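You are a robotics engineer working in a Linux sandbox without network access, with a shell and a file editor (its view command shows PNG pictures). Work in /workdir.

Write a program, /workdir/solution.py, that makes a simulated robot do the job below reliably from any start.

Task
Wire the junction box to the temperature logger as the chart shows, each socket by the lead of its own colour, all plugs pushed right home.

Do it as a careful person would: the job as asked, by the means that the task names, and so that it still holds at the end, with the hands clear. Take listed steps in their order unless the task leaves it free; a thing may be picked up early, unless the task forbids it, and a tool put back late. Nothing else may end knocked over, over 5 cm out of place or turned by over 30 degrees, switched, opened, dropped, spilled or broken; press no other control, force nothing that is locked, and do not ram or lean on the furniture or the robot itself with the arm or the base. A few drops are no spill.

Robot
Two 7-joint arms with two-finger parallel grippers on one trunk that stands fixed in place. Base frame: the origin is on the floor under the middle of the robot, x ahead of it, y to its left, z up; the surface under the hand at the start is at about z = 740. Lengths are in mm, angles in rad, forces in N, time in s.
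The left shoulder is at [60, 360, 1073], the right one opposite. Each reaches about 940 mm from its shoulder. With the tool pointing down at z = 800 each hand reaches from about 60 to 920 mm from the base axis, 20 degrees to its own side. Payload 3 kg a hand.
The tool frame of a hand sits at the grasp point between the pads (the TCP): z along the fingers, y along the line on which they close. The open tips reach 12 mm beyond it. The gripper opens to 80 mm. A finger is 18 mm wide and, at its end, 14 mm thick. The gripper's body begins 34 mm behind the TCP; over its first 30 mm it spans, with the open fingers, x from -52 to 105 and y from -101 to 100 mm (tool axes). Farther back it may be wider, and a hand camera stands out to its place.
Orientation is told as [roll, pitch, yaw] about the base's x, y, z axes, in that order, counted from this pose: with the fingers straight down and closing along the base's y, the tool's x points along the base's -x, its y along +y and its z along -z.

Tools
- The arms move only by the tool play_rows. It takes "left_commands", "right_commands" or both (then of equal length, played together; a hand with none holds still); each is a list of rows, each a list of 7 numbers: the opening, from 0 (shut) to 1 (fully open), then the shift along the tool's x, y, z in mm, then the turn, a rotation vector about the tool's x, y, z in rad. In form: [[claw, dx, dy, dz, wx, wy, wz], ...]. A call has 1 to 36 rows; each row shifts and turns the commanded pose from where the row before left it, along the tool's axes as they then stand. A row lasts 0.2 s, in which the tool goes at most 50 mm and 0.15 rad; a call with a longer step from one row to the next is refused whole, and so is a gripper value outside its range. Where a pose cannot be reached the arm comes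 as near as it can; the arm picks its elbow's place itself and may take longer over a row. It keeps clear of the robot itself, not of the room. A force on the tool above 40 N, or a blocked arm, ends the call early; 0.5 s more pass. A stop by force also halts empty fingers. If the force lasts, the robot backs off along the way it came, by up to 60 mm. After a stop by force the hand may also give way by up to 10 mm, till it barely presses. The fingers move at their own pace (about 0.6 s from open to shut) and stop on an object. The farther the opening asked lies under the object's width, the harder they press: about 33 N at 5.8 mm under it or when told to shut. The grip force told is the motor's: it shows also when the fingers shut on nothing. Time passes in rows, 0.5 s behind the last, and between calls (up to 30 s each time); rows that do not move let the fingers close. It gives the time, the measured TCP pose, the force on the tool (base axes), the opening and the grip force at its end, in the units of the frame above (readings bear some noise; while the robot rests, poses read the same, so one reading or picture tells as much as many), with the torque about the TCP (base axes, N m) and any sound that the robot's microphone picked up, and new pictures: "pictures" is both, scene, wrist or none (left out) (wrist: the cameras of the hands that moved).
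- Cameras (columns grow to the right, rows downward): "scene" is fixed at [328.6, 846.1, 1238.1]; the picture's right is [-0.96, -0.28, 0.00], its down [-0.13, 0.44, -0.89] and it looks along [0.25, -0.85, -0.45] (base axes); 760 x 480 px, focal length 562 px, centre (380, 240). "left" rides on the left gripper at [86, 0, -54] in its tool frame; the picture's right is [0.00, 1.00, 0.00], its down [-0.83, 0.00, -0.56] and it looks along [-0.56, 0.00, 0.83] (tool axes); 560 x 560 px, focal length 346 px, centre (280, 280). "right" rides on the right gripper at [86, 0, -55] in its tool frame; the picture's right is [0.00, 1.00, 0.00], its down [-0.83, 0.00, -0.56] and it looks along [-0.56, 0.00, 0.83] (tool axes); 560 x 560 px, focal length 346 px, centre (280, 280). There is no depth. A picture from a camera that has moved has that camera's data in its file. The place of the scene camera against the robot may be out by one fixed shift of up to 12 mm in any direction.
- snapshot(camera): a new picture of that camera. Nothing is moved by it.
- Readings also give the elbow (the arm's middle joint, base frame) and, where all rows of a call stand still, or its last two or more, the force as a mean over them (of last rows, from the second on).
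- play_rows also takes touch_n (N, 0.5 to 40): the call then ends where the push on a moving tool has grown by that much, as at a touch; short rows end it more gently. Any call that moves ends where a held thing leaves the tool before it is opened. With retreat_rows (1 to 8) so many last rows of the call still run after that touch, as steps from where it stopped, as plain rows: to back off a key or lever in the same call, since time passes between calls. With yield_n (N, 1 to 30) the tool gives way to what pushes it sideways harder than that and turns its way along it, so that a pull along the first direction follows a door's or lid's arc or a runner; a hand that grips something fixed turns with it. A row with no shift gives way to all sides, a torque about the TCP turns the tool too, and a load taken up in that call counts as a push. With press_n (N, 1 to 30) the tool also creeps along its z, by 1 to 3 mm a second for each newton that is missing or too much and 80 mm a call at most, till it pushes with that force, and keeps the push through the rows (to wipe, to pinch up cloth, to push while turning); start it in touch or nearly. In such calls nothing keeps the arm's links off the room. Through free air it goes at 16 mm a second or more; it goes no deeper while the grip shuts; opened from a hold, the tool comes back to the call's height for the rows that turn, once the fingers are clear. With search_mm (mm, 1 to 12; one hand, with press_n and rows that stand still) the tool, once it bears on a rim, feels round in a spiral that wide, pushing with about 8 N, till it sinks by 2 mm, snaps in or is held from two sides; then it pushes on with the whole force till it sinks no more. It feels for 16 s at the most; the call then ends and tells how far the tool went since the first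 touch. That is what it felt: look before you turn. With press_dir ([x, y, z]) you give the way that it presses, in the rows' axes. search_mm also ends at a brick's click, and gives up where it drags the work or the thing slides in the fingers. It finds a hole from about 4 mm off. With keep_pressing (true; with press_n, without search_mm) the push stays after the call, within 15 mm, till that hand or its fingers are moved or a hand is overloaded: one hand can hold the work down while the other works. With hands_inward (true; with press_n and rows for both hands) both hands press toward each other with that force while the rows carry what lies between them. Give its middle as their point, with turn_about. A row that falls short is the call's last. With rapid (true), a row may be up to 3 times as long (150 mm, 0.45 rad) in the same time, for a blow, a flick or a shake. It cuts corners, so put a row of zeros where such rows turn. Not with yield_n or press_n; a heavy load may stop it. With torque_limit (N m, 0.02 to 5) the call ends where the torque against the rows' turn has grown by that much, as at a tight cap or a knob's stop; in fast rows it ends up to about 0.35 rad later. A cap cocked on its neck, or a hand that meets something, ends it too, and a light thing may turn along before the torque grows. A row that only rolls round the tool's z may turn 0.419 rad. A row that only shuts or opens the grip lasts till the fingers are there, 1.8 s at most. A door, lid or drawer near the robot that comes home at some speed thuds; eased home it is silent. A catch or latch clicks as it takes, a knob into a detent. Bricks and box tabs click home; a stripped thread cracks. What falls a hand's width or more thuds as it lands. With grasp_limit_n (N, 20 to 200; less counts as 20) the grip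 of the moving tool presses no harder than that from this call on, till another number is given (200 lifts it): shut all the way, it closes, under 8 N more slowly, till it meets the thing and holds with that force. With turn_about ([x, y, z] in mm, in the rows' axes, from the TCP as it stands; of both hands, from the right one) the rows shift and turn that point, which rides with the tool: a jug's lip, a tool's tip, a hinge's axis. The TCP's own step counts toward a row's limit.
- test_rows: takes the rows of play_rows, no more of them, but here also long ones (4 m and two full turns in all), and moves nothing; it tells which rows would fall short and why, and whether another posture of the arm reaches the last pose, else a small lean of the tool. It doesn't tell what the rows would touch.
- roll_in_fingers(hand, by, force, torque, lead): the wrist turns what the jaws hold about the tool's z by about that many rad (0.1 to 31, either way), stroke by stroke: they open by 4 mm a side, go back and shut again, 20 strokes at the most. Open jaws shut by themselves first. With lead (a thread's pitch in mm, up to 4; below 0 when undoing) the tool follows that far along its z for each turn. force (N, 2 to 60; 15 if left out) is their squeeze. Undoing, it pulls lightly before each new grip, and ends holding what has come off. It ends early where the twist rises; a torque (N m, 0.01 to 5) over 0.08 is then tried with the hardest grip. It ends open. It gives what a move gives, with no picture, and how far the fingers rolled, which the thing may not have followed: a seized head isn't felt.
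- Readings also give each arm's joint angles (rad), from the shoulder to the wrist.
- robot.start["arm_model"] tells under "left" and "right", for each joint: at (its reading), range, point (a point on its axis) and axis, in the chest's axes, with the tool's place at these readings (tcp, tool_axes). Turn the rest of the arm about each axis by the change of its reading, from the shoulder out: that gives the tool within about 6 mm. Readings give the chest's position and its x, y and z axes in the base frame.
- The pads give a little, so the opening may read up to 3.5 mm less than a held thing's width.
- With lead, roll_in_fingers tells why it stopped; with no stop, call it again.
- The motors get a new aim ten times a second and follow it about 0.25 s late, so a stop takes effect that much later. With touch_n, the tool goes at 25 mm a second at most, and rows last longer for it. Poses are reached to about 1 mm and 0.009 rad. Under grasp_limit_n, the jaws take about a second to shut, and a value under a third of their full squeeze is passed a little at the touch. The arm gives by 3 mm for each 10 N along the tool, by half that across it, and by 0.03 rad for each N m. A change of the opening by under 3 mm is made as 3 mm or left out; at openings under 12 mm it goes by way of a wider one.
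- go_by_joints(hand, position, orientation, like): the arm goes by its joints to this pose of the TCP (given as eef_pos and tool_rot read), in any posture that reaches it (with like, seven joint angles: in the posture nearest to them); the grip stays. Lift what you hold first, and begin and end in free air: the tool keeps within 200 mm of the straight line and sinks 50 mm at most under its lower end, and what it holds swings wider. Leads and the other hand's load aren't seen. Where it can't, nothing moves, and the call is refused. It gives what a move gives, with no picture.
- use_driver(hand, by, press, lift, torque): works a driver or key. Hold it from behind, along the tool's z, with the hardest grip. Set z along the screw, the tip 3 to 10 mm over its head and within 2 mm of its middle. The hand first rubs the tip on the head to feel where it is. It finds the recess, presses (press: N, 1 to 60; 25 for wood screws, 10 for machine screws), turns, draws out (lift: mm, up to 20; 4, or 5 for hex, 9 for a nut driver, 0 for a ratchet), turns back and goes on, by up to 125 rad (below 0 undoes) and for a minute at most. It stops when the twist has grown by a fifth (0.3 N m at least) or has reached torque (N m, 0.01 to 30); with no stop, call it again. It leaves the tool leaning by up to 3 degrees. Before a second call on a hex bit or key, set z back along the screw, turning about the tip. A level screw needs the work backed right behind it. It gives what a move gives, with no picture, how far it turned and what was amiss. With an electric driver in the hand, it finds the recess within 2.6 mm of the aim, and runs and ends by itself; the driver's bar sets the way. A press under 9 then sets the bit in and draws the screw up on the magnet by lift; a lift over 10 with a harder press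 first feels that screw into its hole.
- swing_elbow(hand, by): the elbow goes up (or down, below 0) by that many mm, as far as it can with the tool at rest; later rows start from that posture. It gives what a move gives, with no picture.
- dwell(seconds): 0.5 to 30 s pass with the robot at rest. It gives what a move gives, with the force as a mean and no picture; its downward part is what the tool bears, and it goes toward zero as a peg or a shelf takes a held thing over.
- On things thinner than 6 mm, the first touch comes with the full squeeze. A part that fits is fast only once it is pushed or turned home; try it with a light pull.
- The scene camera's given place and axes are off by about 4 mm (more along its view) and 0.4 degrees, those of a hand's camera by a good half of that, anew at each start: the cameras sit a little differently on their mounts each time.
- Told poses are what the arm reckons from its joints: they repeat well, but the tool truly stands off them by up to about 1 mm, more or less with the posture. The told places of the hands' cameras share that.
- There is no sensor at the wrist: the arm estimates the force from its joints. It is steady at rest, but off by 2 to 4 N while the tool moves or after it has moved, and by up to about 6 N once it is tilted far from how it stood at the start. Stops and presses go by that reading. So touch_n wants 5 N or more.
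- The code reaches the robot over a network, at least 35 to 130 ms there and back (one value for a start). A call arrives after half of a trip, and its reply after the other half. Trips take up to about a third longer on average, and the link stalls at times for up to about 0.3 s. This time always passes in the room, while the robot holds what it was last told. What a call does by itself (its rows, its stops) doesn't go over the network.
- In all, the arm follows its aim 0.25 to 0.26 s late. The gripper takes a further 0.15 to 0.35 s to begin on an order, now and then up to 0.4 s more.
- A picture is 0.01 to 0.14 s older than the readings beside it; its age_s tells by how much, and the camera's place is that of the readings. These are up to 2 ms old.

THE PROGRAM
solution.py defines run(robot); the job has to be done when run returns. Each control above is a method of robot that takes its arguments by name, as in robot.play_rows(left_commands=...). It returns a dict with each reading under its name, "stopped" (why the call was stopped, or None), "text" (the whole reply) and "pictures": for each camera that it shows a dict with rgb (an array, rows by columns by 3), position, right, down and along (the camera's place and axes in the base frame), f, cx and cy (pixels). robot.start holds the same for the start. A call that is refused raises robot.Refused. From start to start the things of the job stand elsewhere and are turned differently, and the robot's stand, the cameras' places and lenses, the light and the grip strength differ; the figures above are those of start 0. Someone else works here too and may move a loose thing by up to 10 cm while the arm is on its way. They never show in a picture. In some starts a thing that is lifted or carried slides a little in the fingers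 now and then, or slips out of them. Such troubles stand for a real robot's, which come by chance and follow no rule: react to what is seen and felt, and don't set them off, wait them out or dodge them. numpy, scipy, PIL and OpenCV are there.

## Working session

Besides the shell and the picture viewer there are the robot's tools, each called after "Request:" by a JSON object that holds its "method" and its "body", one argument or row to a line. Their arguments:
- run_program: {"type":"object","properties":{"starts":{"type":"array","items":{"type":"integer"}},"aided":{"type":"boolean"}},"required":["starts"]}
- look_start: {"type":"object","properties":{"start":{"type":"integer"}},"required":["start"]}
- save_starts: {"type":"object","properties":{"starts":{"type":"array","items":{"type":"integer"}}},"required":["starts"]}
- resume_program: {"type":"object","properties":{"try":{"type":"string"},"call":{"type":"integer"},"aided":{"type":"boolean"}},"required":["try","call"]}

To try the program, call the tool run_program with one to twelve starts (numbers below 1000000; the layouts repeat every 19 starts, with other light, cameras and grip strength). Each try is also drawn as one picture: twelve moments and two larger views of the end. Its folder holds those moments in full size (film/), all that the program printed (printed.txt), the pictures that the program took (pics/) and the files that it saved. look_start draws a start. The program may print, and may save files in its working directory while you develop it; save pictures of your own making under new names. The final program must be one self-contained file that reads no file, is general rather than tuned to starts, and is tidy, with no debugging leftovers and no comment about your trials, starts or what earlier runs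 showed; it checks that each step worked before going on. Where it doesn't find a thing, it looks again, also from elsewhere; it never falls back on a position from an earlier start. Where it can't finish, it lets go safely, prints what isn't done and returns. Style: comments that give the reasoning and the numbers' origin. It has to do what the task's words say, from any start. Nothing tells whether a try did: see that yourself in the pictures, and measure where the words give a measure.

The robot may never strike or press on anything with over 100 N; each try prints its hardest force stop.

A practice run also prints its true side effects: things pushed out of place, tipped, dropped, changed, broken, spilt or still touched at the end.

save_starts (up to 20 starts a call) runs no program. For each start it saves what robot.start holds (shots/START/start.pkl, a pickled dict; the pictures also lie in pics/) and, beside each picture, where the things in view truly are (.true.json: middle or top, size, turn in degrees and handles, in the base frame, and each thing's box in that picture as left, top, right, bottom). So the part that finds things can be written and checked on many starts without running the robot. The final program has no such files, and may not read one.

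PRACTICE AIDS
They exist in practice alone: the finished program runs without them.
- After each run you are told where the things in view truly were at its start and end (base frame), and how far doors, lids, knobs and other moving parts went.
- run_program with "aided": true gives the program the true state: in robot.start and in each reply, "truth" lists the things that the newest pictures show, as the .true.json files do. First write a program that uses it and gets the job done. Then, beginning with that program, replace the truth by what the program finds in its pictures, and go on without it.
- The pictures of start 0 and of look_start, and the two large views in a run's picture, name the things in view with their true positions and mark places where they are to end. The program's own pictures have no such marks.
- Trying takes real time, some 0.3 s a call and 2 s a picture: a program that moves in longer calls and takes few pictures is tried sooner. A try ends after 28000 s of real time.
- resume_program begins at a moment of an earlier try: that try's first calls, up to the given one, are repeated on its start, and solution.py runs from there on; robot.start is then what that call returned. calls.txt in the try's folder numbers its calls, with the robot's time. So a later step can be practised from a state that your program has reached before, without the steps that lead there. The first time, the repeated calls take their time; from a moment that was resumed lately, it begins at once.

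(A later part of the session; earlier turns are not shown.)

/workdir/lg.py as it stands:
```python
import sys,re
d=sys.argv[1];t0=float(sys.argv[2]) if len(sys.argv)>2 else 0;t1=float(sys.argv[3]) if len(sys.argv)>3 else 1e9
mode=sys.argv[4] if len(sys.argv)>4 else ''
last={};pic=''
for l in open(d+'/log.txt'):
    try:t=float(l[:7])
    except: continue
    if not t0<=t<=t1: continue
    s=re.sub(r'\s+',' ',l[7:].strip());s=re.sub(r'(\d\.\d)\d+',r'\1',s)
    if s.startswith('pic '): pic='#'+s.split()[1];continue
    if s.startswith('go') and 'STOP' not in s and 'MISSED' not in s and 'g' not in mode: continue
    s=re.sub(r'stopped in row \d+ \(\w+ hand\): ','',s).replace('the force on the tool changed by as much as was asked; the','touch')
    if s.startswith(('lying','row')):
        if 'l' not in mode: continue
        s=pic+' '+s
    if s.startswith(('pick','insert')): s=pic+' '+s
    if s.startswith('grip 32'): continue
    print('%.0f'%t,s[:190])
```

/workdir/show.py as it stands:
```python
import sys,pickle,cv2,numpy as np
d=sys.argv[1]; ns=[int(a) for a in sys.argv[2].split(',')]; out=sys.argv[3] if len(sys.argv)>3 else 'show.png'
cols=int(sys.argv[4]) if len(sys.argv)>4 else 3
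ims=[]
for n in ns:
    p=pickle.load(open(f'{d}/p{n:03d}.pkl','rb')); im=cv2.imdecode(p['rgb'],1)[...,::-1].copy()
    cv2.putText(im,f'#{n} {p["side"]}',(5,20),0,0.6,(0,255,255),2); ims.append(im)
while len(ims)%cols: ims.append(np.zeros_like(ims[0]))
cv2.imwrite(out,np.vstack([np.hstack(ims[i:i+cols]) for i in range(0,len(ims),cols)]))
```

Request:
{"method": "run_program", "body": {
  "starts": [8,2,1,3,5,7,11,12],
  "aided": true
}}

```text
start 8: the program ran to its end; ended at 725 s after 397 calls; force stops 0; side effects: none; picture: runs/018_start8/film.png
truly, at the start (base frame, mm): green probe lead middle [688.0, 143.0, 753.0]; green probe plug middle [688.0, 446.0, 756.0], turned 0.0 degrees; green probe plug middle [688.0, -160.0, 756.0], turned -180.0 degrees; pink probe lead middle [763.0, 143.0, 753.0]; pink probe plug middle [764.0, 446.0, 756.0], turned 0.0 degrees; pink probe plug middle [764.0, -160.0, 756.0], turned 180.0 degrees; orange probe lead middle [611.0, 143.0, 753.0]; orange probe plug middle [612.0, 446.0, 756.0], turned 0.0 degrees; orange probe plug middle [612.0, -160.0, 756.0], turned -180.0 degrees; purple probe lead middle [650.0, 207.0, 753.0]; purple probe plug middle [650.0, 510.0, 756.0], turned 0.0 degrees; purple probe plug middle [650.0, -96.0, 756.0], turned -180.0 degrees; black probe lead middle [726.0, 207.0, 753.0]; black probe plug middle [726.0, 510.0, 756.0], turned 0.0 degrees; black probe plug middle [726.0, -96.0, 756.0], turned -180.0 degrees; probe lead kit board middle [747.0, 175.0, 753.0], turned -90.0 degrees
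truly, at the end (base frame, mm): green probe lead middle [707.0, 172.0, 761.0]; green probe plug middle [695.0, 435.0, 756.0], turned -6.0 degrees; green probe plug middle [795.0, 74.0, 776.0], turned -90.0 degrees; pink probe lead middle [681.0, 238.0, 760.0]; pink probe plug middle [793.0, 429.0, 776.0], turned -88.0 degrees; pink probe plug middle [795.0, 129.0, 776.0], turned -90.0 degrees; orange probe lead middle [672.0, 167.0, 762.0]; orange probe plug middle [794.0, 375.0, 776.0], turned -90.0 degrees; orange probe plug middle [795.0, -35.0, 776.0], turned -90.0 degrees; purple probe lead middle [658.0, 186.0, 760.0]; purple probe plug middle [793.0, 320.0, 776.0], turned -90.0 degrees; purple probe plug middle [795.0, 19.0, 776.0], turned -90.0 degrees; black probe lead middle [698.0, 81.0, 761.0]; black probe plug middle [794.0, 265.0, 776.0], turned -90.0 degrees; black probe plug middle [796.0, -145.0, 776.0], turned -90.0 degrees; junction box middle [854.0, 375.0, 779.0], turned -90.0 degrees
Not done: green is not home in socket 1 of the junction box
t 724.7 pics 86 connect 32 aside 7 slide 11 tries 8 snaps 8
 381.5 pick: bad grip, width 31.70 over 14.59
 396.4 pick: bad grip, width 32.50 over 10.32
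 411.4 pick: bad grip, width 32.00 over 14.40
 423.6 pick: not seen
 668.2      go left STOP stopped in row 11 (left hand): the held thing left the tool; the commanded pose is no
faults: 89.6 FAULT drop at 0.75; 143.2 FAULT drop at 0.53; 151.1 FAULT belief -13 45; 276.9 FAULT drop at 0.76; 555.4 FAULT short 11.2; 611.9 FAULT drop at 0.34

start 2: the program ran to its end; ended at 693 s after 411 calls; force stops 0; side effects: none; picture: runs/018_start2/film.png
truly, at the start (base frame, mm): green probe lead middle [579.0, 11.0, 753.0]; green probe plug middle [576.0, 314.0, 756.0], turned 1.0 degrees; green probe plug middle [583.0, -292.0, 756.0], turned -179.0 degrees; pink probe lead middle [654.0, 12.0, 753.0]; pink probe plug middle [652.0, 315.0, 756.0], turned 1.0 degrees; pink probe plug middle [659.0, -291.0, 756.0], turned -179.0 degrees; orange probe lead middle [503.0, 10.0, 753.0]; orange probe plug middle [500.0, 313.0, 756.0], turned 1.0 degrees; orange probe plug middle [507.0, -293.0, 756.0], turned -179.0 degrees; purple probe lead middle [540.0, 75.0, 753.0]; purple probe plug middle [537.0, 378.0, 756.0], turned 1.0 degrees; purple probe plug middle [544.0, -228.0, 756.0], turned -179.0 degrees; black probe lead middle [616.0, 76.0, 753.0]; black probe plug middle [613.0, 378.0, 756.0], turned 1.0 degrees; black probe plug middle [620.0, -227.0, 756.0], turned -179.0 degrees; temperature logger middle [745.0, -138.0, 779.0], turned -89.0 degrees
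truly, at the end (base frame, mm): green probe lead middle [579.0, 128.0, 759.0]; green probe plug middle [680.0, 354.0, 776.0], turned -89.0 degrees; green probe plug middle [685.0, -55.0, 776.0], turned -89.0 degrees; pink probe lead middle [541.0, 109.0, 757.0]; pink probe plug middle [681.0, 299.0, 776.0], turned -89.0 degrees; pink probe plug middle [594.0, 16.0, 756.0], turned -68.0 degrees; orange probe lead middle [561.0, 29.0, 761.0]; orange probe plug middle [682.0, 244.0, 776.0], turned -89.0 degrees; orange probe plug middle [686.0, -165.0, 776.0], turned -89.0 degrees; purple probe lead middle [556.0, 64.0, 758.0]; purple probe plug middle [686.0, -110.0, 776.0], turned -89.0 degrees; black probe lead middle [609.0, -44.0, 758.0]; black probe plug middle [683.0, 134.0, 776.0], turned -89.0 degrees; black probe plug middle [687.0, -275.0, 776.0], turned -89.0 degrees; junction box middle [742.0, 245.0, 779.0], turned -89.0 degrees
Not done: pink is not home in socket 1 of the logger
t 693.2 pics 88 connect 26 aside 11 slide 0 tries 7 snaps 9
  78.2 pick: not seen
 135.4 insert: bad grip
 175.9 insert: bad grip
 267.1 insert: bad grip
faults: 63.5 FAULT drop at 0.29; 71.6 FAULT belief -16 -82; 115.5 FAULT drop at 0.67; 156.7 FAULT drop at 0.86; 226.8 FAULT drop at 0.28; 345.9 FAULT short 8.8; 410.4 FAULT short 8.7

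start 1: the program ran to its end; ended at 576 s after 360 calls; force stops 0; side effects: none; picture: runs/018_start1/film.png
truly, at the start (base frame, mm): green probe lead middle [682.0, 24.0, 753.0]; green probe plug middle [683.0, 326.0, 756.0], turned 0.0 degrees; green probe plug middle [681.0, -279.0, 756.0], turned 180.0 degrees; pink probe lead middle [757.0, 23.0, 753.0]; pink probe plug middle [759.0, 326.0, 756.0], turned 0.0 degrees; pink probe plug middle [757.0, -280.0, 756.0], turned 180.0 degrees; orange probe lead middle [605.0, 24.0, 753.0]; orange probe plug middle [607.0, 327.0, 756.0], turned 0.0 degrees; orange probe plug middle [605.0, -279.0, 756.0], turned 180.0 degrees; purple probe lead middle [644.0, 88.0, 753.0]; purple probe plug middle [645.0, 391.0, 756.0], turned 0.0 degrees; purple probe plug middle [643.0, -215.0, 756.0], turned 180.0 degrees; black probe lead middle [720.0, 87.0, 753.0]; black probe plug middle [721.0, 390.0, 756.0], turned 0.0 degrees; black probe plug middle [719.0, -216.0, 756.0], turned 180.0 degrees; probe lead kit board middle [741.0, 55.0, 753.0], turned -90.0 degrees
truly, at the end (base frame, mm): green probe lead middle [683.0, 137.0, 759.0]; green probe plug middle [788.0, 365.0, 776.0], turned -90.0 degrees; green probe plug middle [787.0, -45.0, 776.0], turned -90.0 degrees; pink probe lead middle [672.0, 140.0, 760.0]; pink probe plug middle [788.0, 310.0, 776.0], turned -91.0 degrees; pink probe plug middle [787.0, 10.0, 776.0], turned -90.0 degrees; orange probe lead middle [665.0, 49.0, 760.0]; orange probe plug middle [788.0, 255.0, 776.0], turned -90.0 degrees; orange probe plug middle [786.0, -155.0, 776.0], turned -90.0 degrees; purple probe lead middle [642.0, 58.0, 760.0];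 purple probe plug middle [787.0, 200.0, 776.0], turned -90.0 degrees; purple probe plug middle [786.0, -100.0, 776.0], turned -90.0 degrees; black probe lead middle [694.0, -35.0, 759.0]; black probe plug middle [786.0, 145.0, 776.0], turned -91.0 degrees; black probe plug middle [786.0, -265.0, 776.0], turned -90.0 degrees
All ten plugs are home.
t 575.9 pics 80 connect 21 aside 4 slide 0 tries 9 snaps 9
 148.5      go left STOP stopped in row 4 (left hand): the held thing left the tool; the commanded pose is now
 179.0 pick: bad grip
 482.1 insert: not seen plug
faults: 63.4 FAULT drop at 0.56; 169.7 FAULT short 9.0; 174.7 FAULT belief -1 -42; 238.4 FAULT short 12.2; 377.9 FAULT drop at 0.60; 457.2 FAULT drop at 0.69; 499.0 FAULT drop at 0.44

start 3: the program ran to its end; ended at 571 s after 344 calls; force stops 0; side effects: none; picture: runs/018_start3/film.png
truly, at the start (base frame, mm): green probe lead middle [578.0, 35.0, 753.0]; green probe plug middle [577.0, 338.0, 756.0], turned 0.0 degrees; green probe plug middle [579.0, -268.0, 756.0], turned -180.0 degrees; pink probe lead middle [653.0, 36.0, 753.0]; pink probe plug middle [653.0, 339.0, 756.0], turned 0.0 degrees; pink probe plug middle [655.0, -267.0, 756.0], turned -180.0 degrees; orange probe lead middle [502.0, 35.0, 753.0]; orange probe plug middle [501.0, 338.0, 756.0], turned 0.0 degrees; orange probe plug middle [503.0, -268.0, 756.0], turned -180.0 degrees; purple probe lead middle [540.0, 99.0, 753.0]; purple probe plug middle [539.0, 402.0, 756.0], turned 0.0 degrees; purple probe plug middle [541.0, -204.0, 756.0], turned -180.0 degrees; black probe lead middle [616.0, 100.0, 753.0]; black probe plug middle [615.0, 402.0, 756.0], turned 0.0 degrees; black probe plug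 middle [617.0, -203.0, 756.0], turned -180.0 degrees; temperature logger middle [743.0, -115.0, 779.0], turned -90.0 degrees
truly, at the end (base frame, mm): green probe lead middle [569.0, 163.0, 760.0]; green probe plug middle [683.0, -32.0, 776.0], turned -90.0 degrees; pink probe lead middle [576.0, 126.0, 760.0]; pink probe plug middle [683.0, 23.0, 776.0], turned -90.0 degrees; orange probe lead middle [560.0, 57.0, 761.0]; orange probe plug middle [684.0, -142.0, 776.0], turned -90.0 degrees; purple probe lead middle [571.0, 90.0, 759.0]; purple probe plug middle [684.0, -87.0, 776.0], turned -90.0 degrees; black probe lead middle [603.0, -29.0, 758.0]; black probe plug middle [683.0, 158.0, 776.0], turned -91.0 degrees; black probe plug middle [684.0, -252.0, 776.0], turned -90.0 degrees; junction box middle [742.0, 268.0, 779.0], turned -90.0 degrees
All ten plugs are home.
t 570.9 pics 76 connect 21 aside 6 slide 1 tries 8 snaps 9
  82.5 pick: not seen
faults: 73.7 FAULT belief -36 60; 128.0 FAULT drop at 0.55; 239.3 FAULT short 9.2; 285.0 FAULT drop at 0.70; 303.3 FAULT drop at 0.27; 410.7 FAULT short 11.7; 430.4 FAULT drop at 0.61

start 5: the program ran to its end; ended at 536 s after 326 calls; force stops 0; side effects: none; picture: runs/018_start5/film.png
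truly, at the start (base frame, mm): green probe lead middle [582.0, 34.0, 753.0]; green probe plug middle [579.0, 337.0, 756.0], turned 1.0 degrees; green probe plug middle [586.0, -268.0, 756.0], turned -179.0 degrees; pink probe lead middle [658.0, 35.0, 753.0]; pink probe plug middle [655.0, 338.0, 756.0], turned 1.0 degrees; pink probe plug middle [662.0, -268.0, 756.0], turned -179.0 degrees; orange probe lead middle [506.0, 34.0, 753.0]; orange probe plug middle [503.0, 337.0, 756.0], turned 1.0 degrees; orange probe plug middle [510.0, -269.0, 756.0], turned -179.0 degrees; purple probe lead middle [544.0, 98.0, 753.0]; purple probe plug middle [541.0, 401.0, 756.0], turned 1.0 degrees; purple probe plug middle [547.0, -205.0, 756.0], turned -179.0 degrees; black probe lead middle [620.0, 99.0, 753.0]; black probe plug middle [617.0, 402.0, 756.0], turned 1.0 degrees; black probe plug middle [623.0, -204.0, 756.0], turned -179.0 degrees; temperature logger middle [748.0, -114.0, 779.0], turned -89.0 degrees
truly, at the end (base frame, mm): green probe lead middle [577.0, 152.0, 760.0]; green probe plug middle [684.0, 378.0, 776.0], turned -90.0 degrees; green probe plug middle [688.0, -32.0, 776.0], turned -89.0 degrees; pink probe lead middle [577.0, 150.0, 760.0]; pink probe plug middle [684.0, 323.0, 776.0], turned -90.0 degrees; pink probe plug middle [687.0, 22.0, 776.0], turned -89.0 degrees; orange probe lead middle [565.0, 59.0, 760.0]; orange probe plug middle [685.0, 267.0, 776.0], turned -89.0 degrees; orange probe plug middle [689.0, -142.0, 776.0], turned -89.0 degrees; purple probe lead middle [542.0, 65.0, 760.0]; purple probe plug middle [685.0, 212.0, 776.0], turned -89.0 degrees; purple probe plug middle [688.0, -87.0, 776.0], turned -89.0 degrees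; black probe lead middle [611.0, -28.0, 759.0]; black probe plug middle [686.0, 157.0, 776.0], turned -89.0 degrees; black probe plug middle [690.0, -252.0, 776.0], turned -90.0 degrees; junction box middle [745.0, 268.0, 779.0], turned -89.0 degrees
All ten plugs are home.
t 536.4 pics 73 connect 19 aside 4 slide 0 tries 8 snaps 10
 350.8 pick: not seen
faults: 89.2 FAULT drop at 0.42; 166.6 FAULT short 9.6; 286.8 FAULT short 9.2; 344.7 FAULT belief -1 64; 397.9 FAULT drop at 0.89

start 7: the program ran to its end; ended at 816 s after 462 calls; force stops 0; side effects: none; picture: runs/018_start7/film.png
truly, at the start (base frame, mm): green probe lead middle [638.0, 43.0, 753.0]; green probe plug middle [638.0, 346.0, 756.0], turned 0.0 degrees; green probe plug middle [638.0, -260.0, 756.0], turned -180.0 degrees; pink probe lead middle [713.0, 43.0, 753.0]; pink probe plug middle [714.0, 346.0, 756.0], turned 0.0 degrees; pink probe plug middle [714.0, -260.0, 756.0], turned -180.0 degrees; orange probe lead middle [561.0, 43.0, 753.0]; orange probe plug middle [562.0, 346.0, 756.0], turned 0.0 degrees; orange probe plug middle [562.0, -260.0, 756.0], turned -180.0 degrees; purple probe lead middle [600.0, 107.0, 753.0]; purple probe plug middle [600.0, 410.0, 756.0], turned 0.0 degrees; purple probe plug middle [600.0, -196.0, 756.0], turned -180.0 degrees; black probe lead middle [676.0, 107.0, 753.0]; black probe plug middle [676.0, 410.0, 756.0], turned 0.0 degrees; black probe plug middle [676.0, -196.0, 756.0], turned -180.0 degrees; junction box middle [802.0, 275.0, 779.0], turned -90.0 degrees
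truly, at the end (base frame, mm): green probe lead middle [642.0, 156.0, 759.0]; green probe plug middle [743.0, 385.0, 776.0], turned -90.0 degrees; green probe plug middle [743.0, -24.0, 776.0], turned -90.0 degrees; pink probe lead middle [619.0, 137.0, 762.0]; pink probe plug middle [743.0, 330.0, 776.0], turned -90.0 degrees; pink probe plug middle [743.0, 30.0, 776.0], turned -90.0 degrees; orange probe lead middle [619.0, 70.0, 760.0]; orange probe plug middle [743.0, 275.0, 776.0], turned -90.0 degrees; orange probe plug middle [743.0, -134.0, 776.0], turned -90.0 degrees; purple probe lead middle [628.0, 100.0, 759.0]; purple probe plug middle [743.0, 220.0, 776.0], turned -90.0 degrees; purple probe plug middle [743.0, -79.0, 776.0], turned -90.0 degrees; black probe lead middle [632.0, -15.0, 758.0]; black probe plug middle [693.0, 165.0, 756.0], turned -100.0 degrees; black probe plug middle [743.0, -244.0, 776.0], turned -90.0 degrees; junction box middle [803.0, 275.0, 779.0], turned -90.0 degrees
Not done: black is not home in socket 5 of the junction box
t 815.9 pics 98 connect 30 aside 9 slide 2 tries 9 snaps 9
 360.4 insert: bad grip
 380.8 insert: bad grip
 421.8 insert: bad grip
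 462.5 insert: bad grip
 497.0 insert: bad grip
 531.7 insert: bad grip
faults: 111.2 FAULT drop at 0.21; 138.8 FAULT drop at 0.56; 193.5 FAULT belief -36 77; 220.5 FAULT drop at 0.53; 269.1 FAULT drop at 0.76

start 11: the program ran to its end; ended at 701 s after 385 calls; force stops 0; side effects: none; picture: runs/018_start11/film.png
truly, at the start (base frame, mm): green probe lead middle [688.0, 143.0, 753.0]; green probe plug middle [688.0, 446.0, 756.0], turned 0.0 degrees; green probe plug middle [688.0, -160.0, 756.0], turned -180.0 degrees; pink probe lead middle [763.0, 143.0, 753.0]; pink probe plug middle [764.0, 446.0, 756.0], turned 0.0 degrees; pink probe plug middle [764.0, -160.0, 756.0], turned -180.0 degrees; orange probe lead middle [611.0, 143.0, 753.0]; orange probe plug middle [612.0, 446.0, 756.0], turned 0.0 degrees; orange probe plug middle [612.0, -160.0, 756.0], turned -180.0 degrees; purple probe lead middle [650.0, 207.0, 753.0]; purple probe plug middle [650.0, 510.0, 756.0], turned 0.0 degrees; purple probe plug middle [650.0, -96.0, 756.0], turned -180.0 degrees; black probe lead middle [726.0, 207.0, 753.0]; black probe plug middle [726.0, 510.0, 756.0], turned 0.0 degrees; black probe plug middle [726.0, -96.0, 756.0], turned -180.0 degrees; temperature logger middle [852.0, -7.0, 779.0], turned -90.0 degrees
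truly, at the end (base frame, mm): green probe lead middle [692.0, 255.0, 759.0]; green probe plug middle [793.0, 485.0, 776.0], turned -90.0 degrees; green probe plug middle [793.0, 75.0, 776.0], turned -90.0 degrees; pink probe lead middle [682.0, 226.0, 757.0]; pink probe plug middle [793.0, 430.0, 776.0], turned -90.0 degrees; pink probe plug middle [704.0, -67.0, 756.0], turned -169.0 degrees; orange probe lead middle [671.0, 168.0, 760.0]; orange probe plug middle [793.0, 376.0, 776.0], turned -90.0 degrees; orange probe plug middle [793.0, -34.0, 776.0], turned -90.0 degrees; purple probe lead middle [648.0, 177.0, 760.0]; purple probe plug middle [793.0, 321.0, 776.0], turned -90.0 degrees; purple probe plug middle [793.0, 20.0, 776.0], turned -90.0 degrees; black probe lead middle [702.0, 91.0, 762.0]; black probe plug middle [793.0, 265.0, 776.0], turned -90.0 degrees; black probe plug middle [793.0, -144.0, 776.0], turned -90.0 degrees; junction box middle [853.0, 375.0, 779.0], turned -90.0 degrees
Not done: pink is not home in socket 1 of the logger
t 700.7 pics 83 connect 30 aside 6 slide 10 tries 7 snaps 9
  55.9 pick: not seen
 357.9 pick: bad grip
faults: 44.6 FAULT belief -18 79; 81.6 FAULT drop at 0.24; 405.8 FAULT short 8.6; 508.9 FAULT drop at 0.64; 526.8 FAULT drop at 0.88; 543.9 FAULT drop at 0.92; 566.4 FAULT short 8.4

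start 12: the program ran to its end; ended at 544 s after 338 calls; force stops 0; side effects: none; picture: runs/018_start12/film.png
truly, at the start (base frame, mm): green probe lead middle [588.0, 43.0, 753.0]; green probe plug middle [588.0, 346.0, 756.0], turned 0.0 degrees; green probe plug middle [588.0, -260.0, 756.0], turned -180.0 degrees; pink probe lead middle [663.0, 43.0, 753.0]; pink probe plug middle [664.0, 346.0, 756.0], turned 0.0 degrees; pink probe plug middle [664.0, -260.0, 756.0], turned -180.0 degrees; orange probe lead middle [511.0, 43.0, 753.0]; orange probe plug middle [512.0, 346.0, 756.0], turned 0.0 degrees; orange probe plug middle [512.0, -260.0, 756.0], turned -180.0 degrees; purple probe lead middle [550.0, 107.0, 753.0]; purple probe plug middle [550.0, 410.0, 756.0], turned 0.0 degrees; purple probe plug middle [550.0, -196.0, 756.0], turned -180.0 degrees; black probe lead middle [626.0, 107.0, 753.0]; black probe plug middle [626.0, 410.0, 756.0], turned 0.0 degrees; black probe plug middle [626.0, -196.0, 756.0], turned -180.0 degrees; junction box middle [752.0, 275.0, 779.0], turned -90.0 degrees
truly, at the end (base frame, mm): green probe lead middle [584.0, 159.0, 761.0]; green probe plug middle [693.0, 385.0, 776.0], turned -90.0 degrees; green probe plug middle [693.0, -25.0, 776.0], turned -90.0 degrees; pink probe lead middle [577.0, 169.0, 759.0]; pink probe plug middle [692.0, 330.0, 776.0], turned -90.0 degrees; pink probe plug middle [693.0, 30.0, 776.0], turned -90.0 degrees; orange probe lead middle [571.0, 68.0, 760.0]; orange probe plug middle [693.0, 275.0, 776.0], turned -90.0 degrees; orange probe plug middle [693.0, -134.0, 776.0], turned -90.0 degrees; purple probe lead middle [548.0, 76.0, 760.0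]; purple probe plug middle [693.0, 220.0, 776.0], turned -90.0 degrees; purple probe plug middle [693.0, -80.0, 776.0], turned -90.0 degrees; black probe lead middle [600.0, -17.0, 759.0]; black probe plug middle [693.0, 165.0, 776.0], turned -90.0 degrees; black probe plug middle [693.0, -245.0, 776.0], turned -90.0 degrees; junction box middle [753.0, 275.0, 779.0], turned -90.0 degrees
All ten plugs are home.
t 543.9 pics 75 connect 20 aside 5 slide 0 tries 8 snaps 10
 430.1 pick: not seen
faults: 63.0 FAULT drop at 0.84; 191.7 FAULT short 8.6; 320.6 FAULT drop at 0.69; 339.8 FAULT drop at 0.73; 418.9 FAULT drop at 0.64; 425.7 FAULT belief -7 -55; 477.9 FAULT short 9.2
```

```bash
cd /workdir && python3 lg.py runs/018_start7 335 430 | cut -c1-170; echo ....; python3 lg.py runs/018_start2 55 180 | cut -c1-170
```

```text
335 grip 0 24.4 [-1. 0.2 1.6] [-0.8, -0.1, 1.5]
340 #38 insert: held [-2.6 1.3 -0.1] [-0.3 3.2 0.1] holes 0.8 socket [759.7 166.7 774.5] [-0.1 0.6 -0.4]
340 #38 insert: bad grip
348 == connect black junction box 4
348 direct left 0 failures 0
352 #40 pick: seen [684.3 170.9 762.9] -20.5 tilt [-1.2 0.0] expected [685.6 170.8 763. ] -20.6
356 grip 0 24.4 [-1.3 -0.5 1.7] [-1.2, -0.5, 1.6]
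360 #41 insert: held [-3.3 1.4 0.1] [0.4 0.9 0.3 ] holes 0.8 socket [759.3 166.7 774.7] [-0.8 0.5 -0.2]
360 #41 insert: bad grip
368 == connect black junction box 4
368 direct left 0 failures 1
373 #43 pick: seen [691.1 170.0 763.5] -19.7 tilt [-0.7 -0.0] expected [692.0 169.9 763. ] -19.8
376 grip 0 24.4 [-1.2 -1.8 3.2] [-1.0, -1.6, 3.1]
381 #44 insert: held [-9.1 1.4 0.3] [-0.5 0.4 0.2] holes 0.8 socket [759.7 166.7 774.4] [ 0.3 0.3 -0.5]
381 #44 insert: bad grip
389 == connect black junction box 4
389 move aside left [696.9 166. 764.3 -23.3 6. 0. ] to [654.1 175.7 763. ] -14.7
394 #46 pick: seen [693.5 166.9 763.4] -23.4 tilt [-0.2 -0.1] expected [694.6 166.9 763. ] -23.3
398 grip 0 24.4 [-0.4 -1.2 2.7] [-0.5, -1.1, 2.7]
405 go left STOP touch c [658.1 176. 764.6 -14.9 6.1 -0.1] miss [0. 0. 0. 0. 0. 0.] F [-1.4 -1.7 2.6] w 24.4 str 528 q7 25
409 == connect black junction box 4
409 direct left 0 failures 0
414 #48 pick: seen [656.2 180. 763.5] -18.9 tilt [-1.7 -0.6] expected [657.6 179.0 763. ] -19.1
417 grip 0 24.4 [-2.1 -1.4 3.6] [-2.2, -1.2, 3.4]
422 #49 insert: held [-2.6 1.3 0.6] [-0.4 2.0 0.2] holes 0.8 socket [759.6 166.7 774.7] [-0.0 0.7 -0.2]
422 #49 insert: bad grip
....
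56 #10 pick: seen [ 658.8 -289.2 762.8] -89.2 tilt [-0.0 0.0] expected [ 658.3 -288.9 763. ] -89.3
60 grip 0 24.6 [ 1.1 0.3 -0.5] [0.8, 0.0, -0.1]
64 FAULT drop at 0.2
64 grip 0 0.0 [ 0.8 -0.4 0. ] [0.7, -0.3, 0.0]
72 FAULT belief -16 -82
72 == connect pink logger 0
72 move aside right [ 650. -289.7 768.0 -35.9 6. 7.2] to [564.3 -54.4 763. ] 0.7
78 #12 pick: not seen
81 == connect pink logger 0
81 move aside right [ 661.2 -203.6 767.8 -36.4 6. 6.7] to [600.4 -7.7 763. ] 0.7
88 #14 pick: seen [ 664.2 -205.6 763.8] -35.6 tilt [-2.1 0.1] expected [ 665.0 -205.1 763. ] -36.4
91 grip 0 24.6 [-1.2 -0.3 0.6] [-1.2, -0.1, 0.5]
105 == connect pink logger 0
105 direct right 0 failures 0
109 #16 pick: seen [600.3 -8.4 763.7] 2.1 tilt [-1.3 0.1] expected [600.6 -8.3 763. ] 2.4
112 grip 0 24.4 [-0.5 -0.2 -0.5] [-0.5, -0.3, -0.5]
116 FAULT drop at 0.6
116 grip 0 0.0 [ 1. -0.5 -0.4] [1.0, -0.4, -0.3]
122 == connect pink logger 0
122 direct right 0 failures 0
128 #18 pick: seen [622.0 -10.8 766.9] 21.8 tilt [-0.2 -0.0] expected [623.6 -8.7 763. ] 21.6
131 grip 0 24.2 [-0.4 0.1 1.7] [-0.3, -0.2, 1.4]
135 #19 insert: held [-1.6 -0.7 0.0] [-0.5 -0.0 -0.5] holes 0.9 socket [699.4 -1.5 774.9] [ 1.0 -0.7 -0.0]
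135 #19 insert: bad grip
144 == connect pink logger 0
144 move aside right [633.7 -1.7 763.6 26.5 0. -0.2] to [596.5 -0.3 763. ] 0.7
149 #21 pick: seen [635.0 -1.8 765.2] 26.6 tilt [-5.8 2.4] expected [636.4 -0.4 763. ] 26.5
153 go right STOP touch [633.1 -2.8 765.8 26.5 -0.1 0.1] miss [0. 0. 0. 0. 0. 0.] F [-0.9 -1. 0.1] w 31.9 str 596 q7 11
153 grip 0 24.2 [-1. 0. -1.2] [-0.8, -0.3, -0.9]
157 FAULT drop at 0.8
157 grip 0 0.0 [ 0.3 0. -0.2] [0.3, 0.0, -0.1]
164 == connect pink logger 0
164 direct right 0 failures 1
168 #23 pick: seen [598.3 -6.4 764.5] 23.7 tilt [ 0.7 -7.9] expected [599. -5.0 763. ] 23.6
171 grip 0 24.2 [-1.6 0.1 3.3] [-1.5, -0.3, 3.5]
176 #24 insert: held [-8.8 -0.4 4.7] [-0.0 -0.5 0.2] holes 0.9 socket [698.7 -1.3 775.0] [ 0.4 -0.4 0.0]
176 #24 insert: bad grip
```

```bash
cd /workdir && python3 lg.py runs/018_start11 75 200 l | grep -v " row " | cut -c1-170; echo ....; python3 lg.py runs/018_start8 270 440 l | grep -v " row " | cut -c1-170
```

```text
78 grip 0 24.9 [0.8 0.3 2.7] [0.7, 0.3, 2.7]
82 FAULT drop at 0.2
82 grip 0 0.0 [-0.7 -0.4 -0.4] [-0.6, -0.3, -0.3]
90 #13 lying orange 612,-156/-90; green 688,-156/-90; purple 650,-92/-90; black 726,-92/-90; pink 729,-149/-89
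90 == connect pink logger 0
90 slide clear right [ 729.1 -149.2 775. 0.0 0. 0. ] [-43.3 25. 0. ]
99 go right STOP touch [ 729.4 -148.8 778.7 -0.2 -0.1 0.1] miss [0. 0. 0. 0. 0. 0.] F [ 0.5 -0.6 5.7] w 0.0 str 620 q7 11
105 #14 lying orange 612,-157/-90; green 682,-156/-90; purple 650,-93/-90; black 723,-89/-90; pink 707,-138/-89
105 == connect pink logger 0
105 slide clear right [ 707.1 -137.5 775. 0.0 0. 0. ] [50. 0. 0.]
114 go right STOP touch [ 706.9 -137.7 775.2 0.2 0.1 -0.1] miss [0. 0. 0. 0. 0. 0.] F [-1.7 0.6 2.1] w 0.0 str 603 q7 12
120 #15 lying orange 612,-157/-90; green 683,-156/-90; purple 650,-93/-90; black 730,-89/-85; pink 719,-140/-86
120 == connect pink logger 0
120 slide clear right [ 718.8 -140.0 775. 0.0 0. 0. ] [-43.3 25. 0. ]
130 go right STOP touch [ 719.2 -140.3 775.3 0.3 -0.1 0. ] miss [0. 0. 0. 0. 0. 0.] F [-0.2 2.4 2.3] w 0.0 str 614 q7 12
136 #16 lying orange 612,-156/-90; green 682,-156/-90; purple 650,-92/-90; black 731,-89/-85; pink 709,-138/-90
136 == connect pink logger 0
136 slide clear right [ 708.5 -137.8 775. 0.0 0. 0. ] [50. 0. 0.]
146 go right STOP touch [ 709.4 -137.4 775.2 -0.2 -0.1 0. ] miss [0. 0. 0. 0. 0. 0.] F [-1.4 0. 1.2] w 0.0 str 606 q7 13
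152 #17 lying orange 612,-157/-90; purple 650,-93/-91; green 682,-156/-90; black 731,-89/-85; pink 720,-140/-85
152 == connect pink logger 0
152 slide clear right [ 719.7 -139.9 775. 0.0 0. 0. ] [-43.3 25. 0. ]
160 go right STOP touch [ 719.5 -140.6 775.4 0.2 0.1 0. ] miss [0. 0. 0. 0. 0. 0.] F [-0.4 0.5 2.1] w 0.0 str 613 q7 12
166 #18 lying orange 612,-156/-90; green 672,-152/-93; purple 650,-92/-90; black 731,-89/-85; pink 715,-139/-87
166 == connect pink logger 0
166 slide clear right [ 714.8 -138.6 775. 0.0 0. 0. ] [-25. 43.3 0. ]
174 go right STOP touch [ 714.9 -139. 775.4 0.1 -0. 0. ] miss [0. 0. 0. 0. 0. 0.] F [-1.8 0.8 3.4] w 0.0 str 610 q7 13
180 #19 lying orange 612,-156/-90; purple 650,-92/-90; green 672,-152/-93; black 731,-89/-85; pink 700,-120/-86
180 == connect pink logger 0
180 slide clear right [ 699.9 -119.9 775. 0.0 0. 0. ] [-25. 43.3 0. ]
194 #20 lying orange 612,-156/-90; green 669,-148/-84; purple 648,-92/-87; black 731,-89/-85; pink 679,-85/-81
194 == connect pink logger 0
194 slide clear right [679.1 -85. 775. 0.0 0. 0. ] [ 0. 50. 0.]
....
272 grip 0 24.7 [ 0.1 -0.2 0.8] [0.1, -0.2, 0.8]
277 FAULT drop at 0.7
277 grip 0 0.0 [-0.7 0.1 1.1] [-0.7, 0.0, 1.0]
288 #35 lying orange 613,-157/-90; green 688,-168/-88; purple 651,-93/-89; black 690,-53/-34
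288 == connect black logger 5
288 direct right 0 failures 0
292 #36 pick: seen [688.0 -51.8 767.2] -33.7 tilt [-2.3 -0.4] expected [690.3 -52.6 763. ] -33.8
296 grip 0 24.2 [-1.4 -0.1 1.5] [-1.3, -0.1, 1.4]
301 #37 insert: held [ 4.4 -0.1 -0.9] [0.1 2.4 0.2] holes 0.9 socket [ 807.3 -145.5 775.8] [-0.7 0.0 0.8]
302 #38 insert: held [ 4.3 0.0 -0.5] [0.1 2.4 0.1] holes 0.9 socket [ 807.8 -145.6 775.4] [-0.2 0.0 0.4]
305 push 5.0 depth 4.0 [-6.3 -0.6 0.7]
307 push 15.5 depth 13.7 [-7.8 -0.7 2.7] SNAP
308 home +3.0 [-11.9 -1.6 3.1]
313 #39 lying orange 616,-159/-90; green 691,-169/-87; purple 653,-95/-90
313 == connect green logger 1
313 move aside right [ 691.0 -166.1 763.5 -86.7 0. 0. ] to [708.7 71.5 763. ] 0.2
320 #40 pick: seen [ 690.8 -168.6 763.5] -87.2 tilt [-0.0 0.0] expected [ 691.2 -169.1 763. ] -86.7
324 grip 0 24.2 [-0.3 -0.2 0.6] [-0.3, -0.0, 0.5]
337 #41 lying orange 616,-159/-90; green 706,58/34; purple 653,-95/-89
337 == connect green logger 1
337 direct left 6 failures 0
346 #42 pick: seen [702.7 56.4 767.1] 33.6 tilt [-12.8 0.0] expected [705.5 57.5 763. ] 33.6
350 grip 0 24.2 [-0.2 1.1 -1.5] [-0.0, 1.1, -1.4]
355 #43 insert: held [-3.1 -0.9 0.3] [-0.1 13.3 -0.1] holes 0.9 socket [811.4 73.4 775.1 ] [ 0.7 -0.3 0.1 ]
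356 #44 insert: held [-3.5 -1.0 -0.3] [-0.1 13.2 -0.0] holes 0.9 socket [811.1 73.1 775.6 ] [ 0.4 -0.6 0.6 ]
359 push 5.0 depth 2.8 [-6.8 2.7 -0.1]
361 push 15.5 depth 12.8 [-11.9 4.6 1.1] SNAP
362 home +0.0 [-22.1 6.2 3.4]
368 #45 lying orange 614,-159/-90; purple 652,-95/-89
373 #46 lying orange 612,442/90; purple 650,506/90; green 689,420/86
373 == connect green junction box 0
373 direct left 0 failures 0
379 #47 pick: seen [689.6 419. 763.1] 85.3 tilt [ 0.7 -1.1 ] expected [689.3 419.5 763. ] 85.7
382 go left STOP touch c [690.4 416. 778.2 85.4 0.8 -0.1] miss [0. 0. 0. 0. 0. 0.] F [-0.1 2.2 0.7] w 31.7 str 551 q7 82
382 #47 pick: bad grip, width 31.7 over 14.5
387 #48 lying orange 612,442/90; purple 650,506/90; green 690,420/84
387 == connect green junction box 0
387 direct left 0 failures 1
393 #49 pick: seen [690.2 418.9 763.3] 83.9 tilt [ 2.5 -2.2] expected [689.6 419.5 763. ] 84.3
396 go left STOP touch c [689.4 410.4 774.2 83.7 2.4 -0.1] miss [0. 0. 0. 0. 0. 0.] F [-0.7 0.5 1.7] w 32.5 str 549 q7 82
396 #49 pick: bad grip, width 32.5 over 10.3
402 #50 lying orange 612,442/90; purple 650,506/90; green 690,420/84
402 == connect green junction box 0
402 move aside left [690.8 423.2 763.5 83.8 0. 0. ] to [725.8 373.8 763. ] 0.0
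409 #51 pick: seen [690.6 419.5 764.3] 82.6 tilt [ 4.9 -6.1] expected [690.5 420.2 763. ] 83.8
411 go left STOP touch c [692.1 423.5 777.9 83.0 0.1 -0.1] miss [0. 0. 0. 0. 0. 0.] F [-0.3 1.2 3. ] w 32.0 str 554 q7 77
411 #51 pick: bad grip, width 32.0 over 14.4
417 #52 lying orange 612,442/90; purple 650,506/90; green 692,420/84
417 == connect green junction box 0
417 move aside left [691.7 417.1 763.5 83.7 0. 0. ] to [730.1 374.0 763. ] -0.0
424 #53 pick: not seen
427 #54 lying orange 612,442/90; purple 650,506/90; green 692,420/83
427 == connect green junction box 0
427 slide clear left [692.0 419.8 775. -0.0 0. 0. ] [ -0. -50. 0.]
434 go left STOP touch [692.7 420. 779.7 -0. -0.1 0.0] miss [0. 0. 0. 0. 0. 0.] F [0. 1.1 0.8] w 0.0 str 555 q7 1
```

```bash
cd /workdir && python3 show.py runs/018_start8 46,47,51,54,56,60 show.png; python3 lg.py runs/018_start8 434 530 l | grep -v " row " | cut -c1-150; python3 lg.py runs/018_start8 300 313 g | cut -c1-170
```

```text
434 go left STOP touch [692.7 420. 779.7 -0. -0.1 0.0] miss [0. 0. 0. 0. 0. 0.] F [0. 1.1 0.8] w 0.0 str 555 q7 1
440 #55 lying orange 612,442/90; purple 650,506/90; green 691,424/79
440 == connect green junction box 0
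440 slide clear left [690.5 423.9 775. -0.1 0. 0. ] [ 25. -43.3 0. ]
447 go left STOP touch [690.9 423.9 779.6 0. 0.1 0.1] miss [0. 0. 0. 0. 0. 0.] F [0.8 0.4 2.7] w 0.0 str 552 q7 -0
453 #56 lying orange 612,442/90; purple 650,506/90; green 692,422/77
453 == connect green junction box 0
453 slide clear left [691.9 422.2 775. -0.1 0. 0. ] [ 25. -43.3 0. ]
461 go left STOP touch [692.8 422.1 779.7 -0.2 -0.1 -0.1] miss [0. 0. 0. 0. 0. 0.] F [-0.2 0.3 1.1] w 0.0 str 555 q7 -2
466 #57 lying orange 612,442/90; purple 650,506/90; green 691,424/78
466 == connect green junction box 0
466 slide clear left [691.0 423.9 775. -0.0 0. 0. ] [25. 43.3 0. ]
474 go left STOP touch [691.6 424.1 779.5 0. -0.1 -0.1] miss [0. 0. 0. 0. 0. 0.] F [0.6 0.6 0.7] w 0.0 str 554 q7 -3
480 #58 lying orange 612,442/90; green 695,433/80; purple 651,506/90
480 == connect green junction box 0
480 slide clear left [694.8 432.9 775. -0.0 0. 0. ] [ -0. -50. 0.]
488 go left STOP touch [696. 433.3 777.9 0.1 -0.1 0. ] miss [0. 0. 0. 0. 0. 0.] F [1.2 1.7 1.4] w 0.0 str 560 q7 -4
493 #59 lying orange 612,442/90; purple 650,506/90; green 700,423/80
493 == connect green junction box 0
493 slide clear left [699.5 422.7 775. -0.0 0. 0. ] [-25. -43.3 0. ]
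501 go left STOP touch [700.3 423.1 779.6 0. -0. 0.1] miss [0. 0. 0. 0. 0. 0.] F [0.2 1.4 1.5] w 0.0 str 562 q7 -3
507 #60 lying orange 612,442/90; purple 650,506/90; green 701,426/75
507 == connect green junction box 0
507 slide clear left [701.3 426.4 775. -0.1 0. 0. ] [ 25. -43.3 0. ]
514 go left STOP touch [701.5 425.9 779.6 0. 0.1 0. ] miss [0. 0. 0. 0. 0. 0.] F [0.4 0.3 1.7] w 0.0 str 563 q7 -5
520 #61 lying orange 612,442/90; purple 650,506/90; green 690,435/87
520 == connect green junction box 0
520 slide clear left [689.8 435.2 775. -0.0 0. 0. ] [ 25. -43.3 0. ]
301 go right [ 749.7 -145.5 783.1 -0.1 2.3 0.4] miss [ 0.3 -0.3 -0.9 0.2 -0.0 -0.1] F [ 0.5 -1.6 1.1] w 24.2 str 632 q7 18
301 #37 insert: held [ 4.4 -0.1 -0.9] [0.1 2.4 0.2] holes 0.9 socket [ 807.3 -145.5 775.8] [-0.7 0.0 0.8]
302 go right [ 760.0 -145.3 782.5 0.0 2.4 0.2] miss [ 0.1 -0.8 0.0 0.0 -0.1 0.0] F [-0.9 -0.1 1.2] w 24.2 str 642 q7 18
302 #38 insert: held [ 4.3 0.0 -0.5] [0.1 2.4 0.1] holes 0.9 socket [ 807.8 -145.6 775.4] [-0.2 0.0 0.4]
304 go right [ 777.3 -145.5 782.5 0.0 2.4 0.1] miss [-0.0 -0.4 -0.1 -0.0 -0.1 0.0] F [-1.9 0.9 0.6] w 24.2 str 658 q7 17
305 go right [ 785.3 -145.6 782.5 0.0 2.4 0.1] miss [-0.9 0.2 0.0 -0.0 -0.2 0.0] F [-6.3 -0.6 0.7] w 24.2 str 666 q7 17
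305 push 5.0 depth 4.0 [-6.3 -0.6 0.7]
307 go right [ 795.8 -145.6 782.5 0.0 2.4 0.1] miss [-1.7 0.1 -0.0 -0.0 -0.2 0.0] F [-7.8 -0.7 2.7] w 24.2 str 676 q7 17 ['heard: snap']
307 push 15.5 depth 13.7 [-7.8 -0.7 2.7] SNAP
308 go right [ 799.6 -145.6 782.5 0.0 2.4 0.1] miss [-2.5 -0.0 -0.3 0.1 -0.2 0.0] F [-11.9 -1.6 3.1] w 24.2 str 679 q7 17
308 home +3.0 [-11.9 -1.6 3.1]
309 go right [ 797.1 -145.6 782.5 0.0 2.4 0.1] miss [-0. -0.0 -0.4 0.0 -0.0 0.0] F [-2.2 0.4 0.1] w 24.2 str 677 q7 17
311 go right [ 797.1 -145.6 822.5 0.0 2.4 0.1] miss [ 0.1 -0.3 -0.7 0.0 -0.1 0.0] F [-0.7 -0.1 -0.9] w 32.2 str 673 q7 17
```

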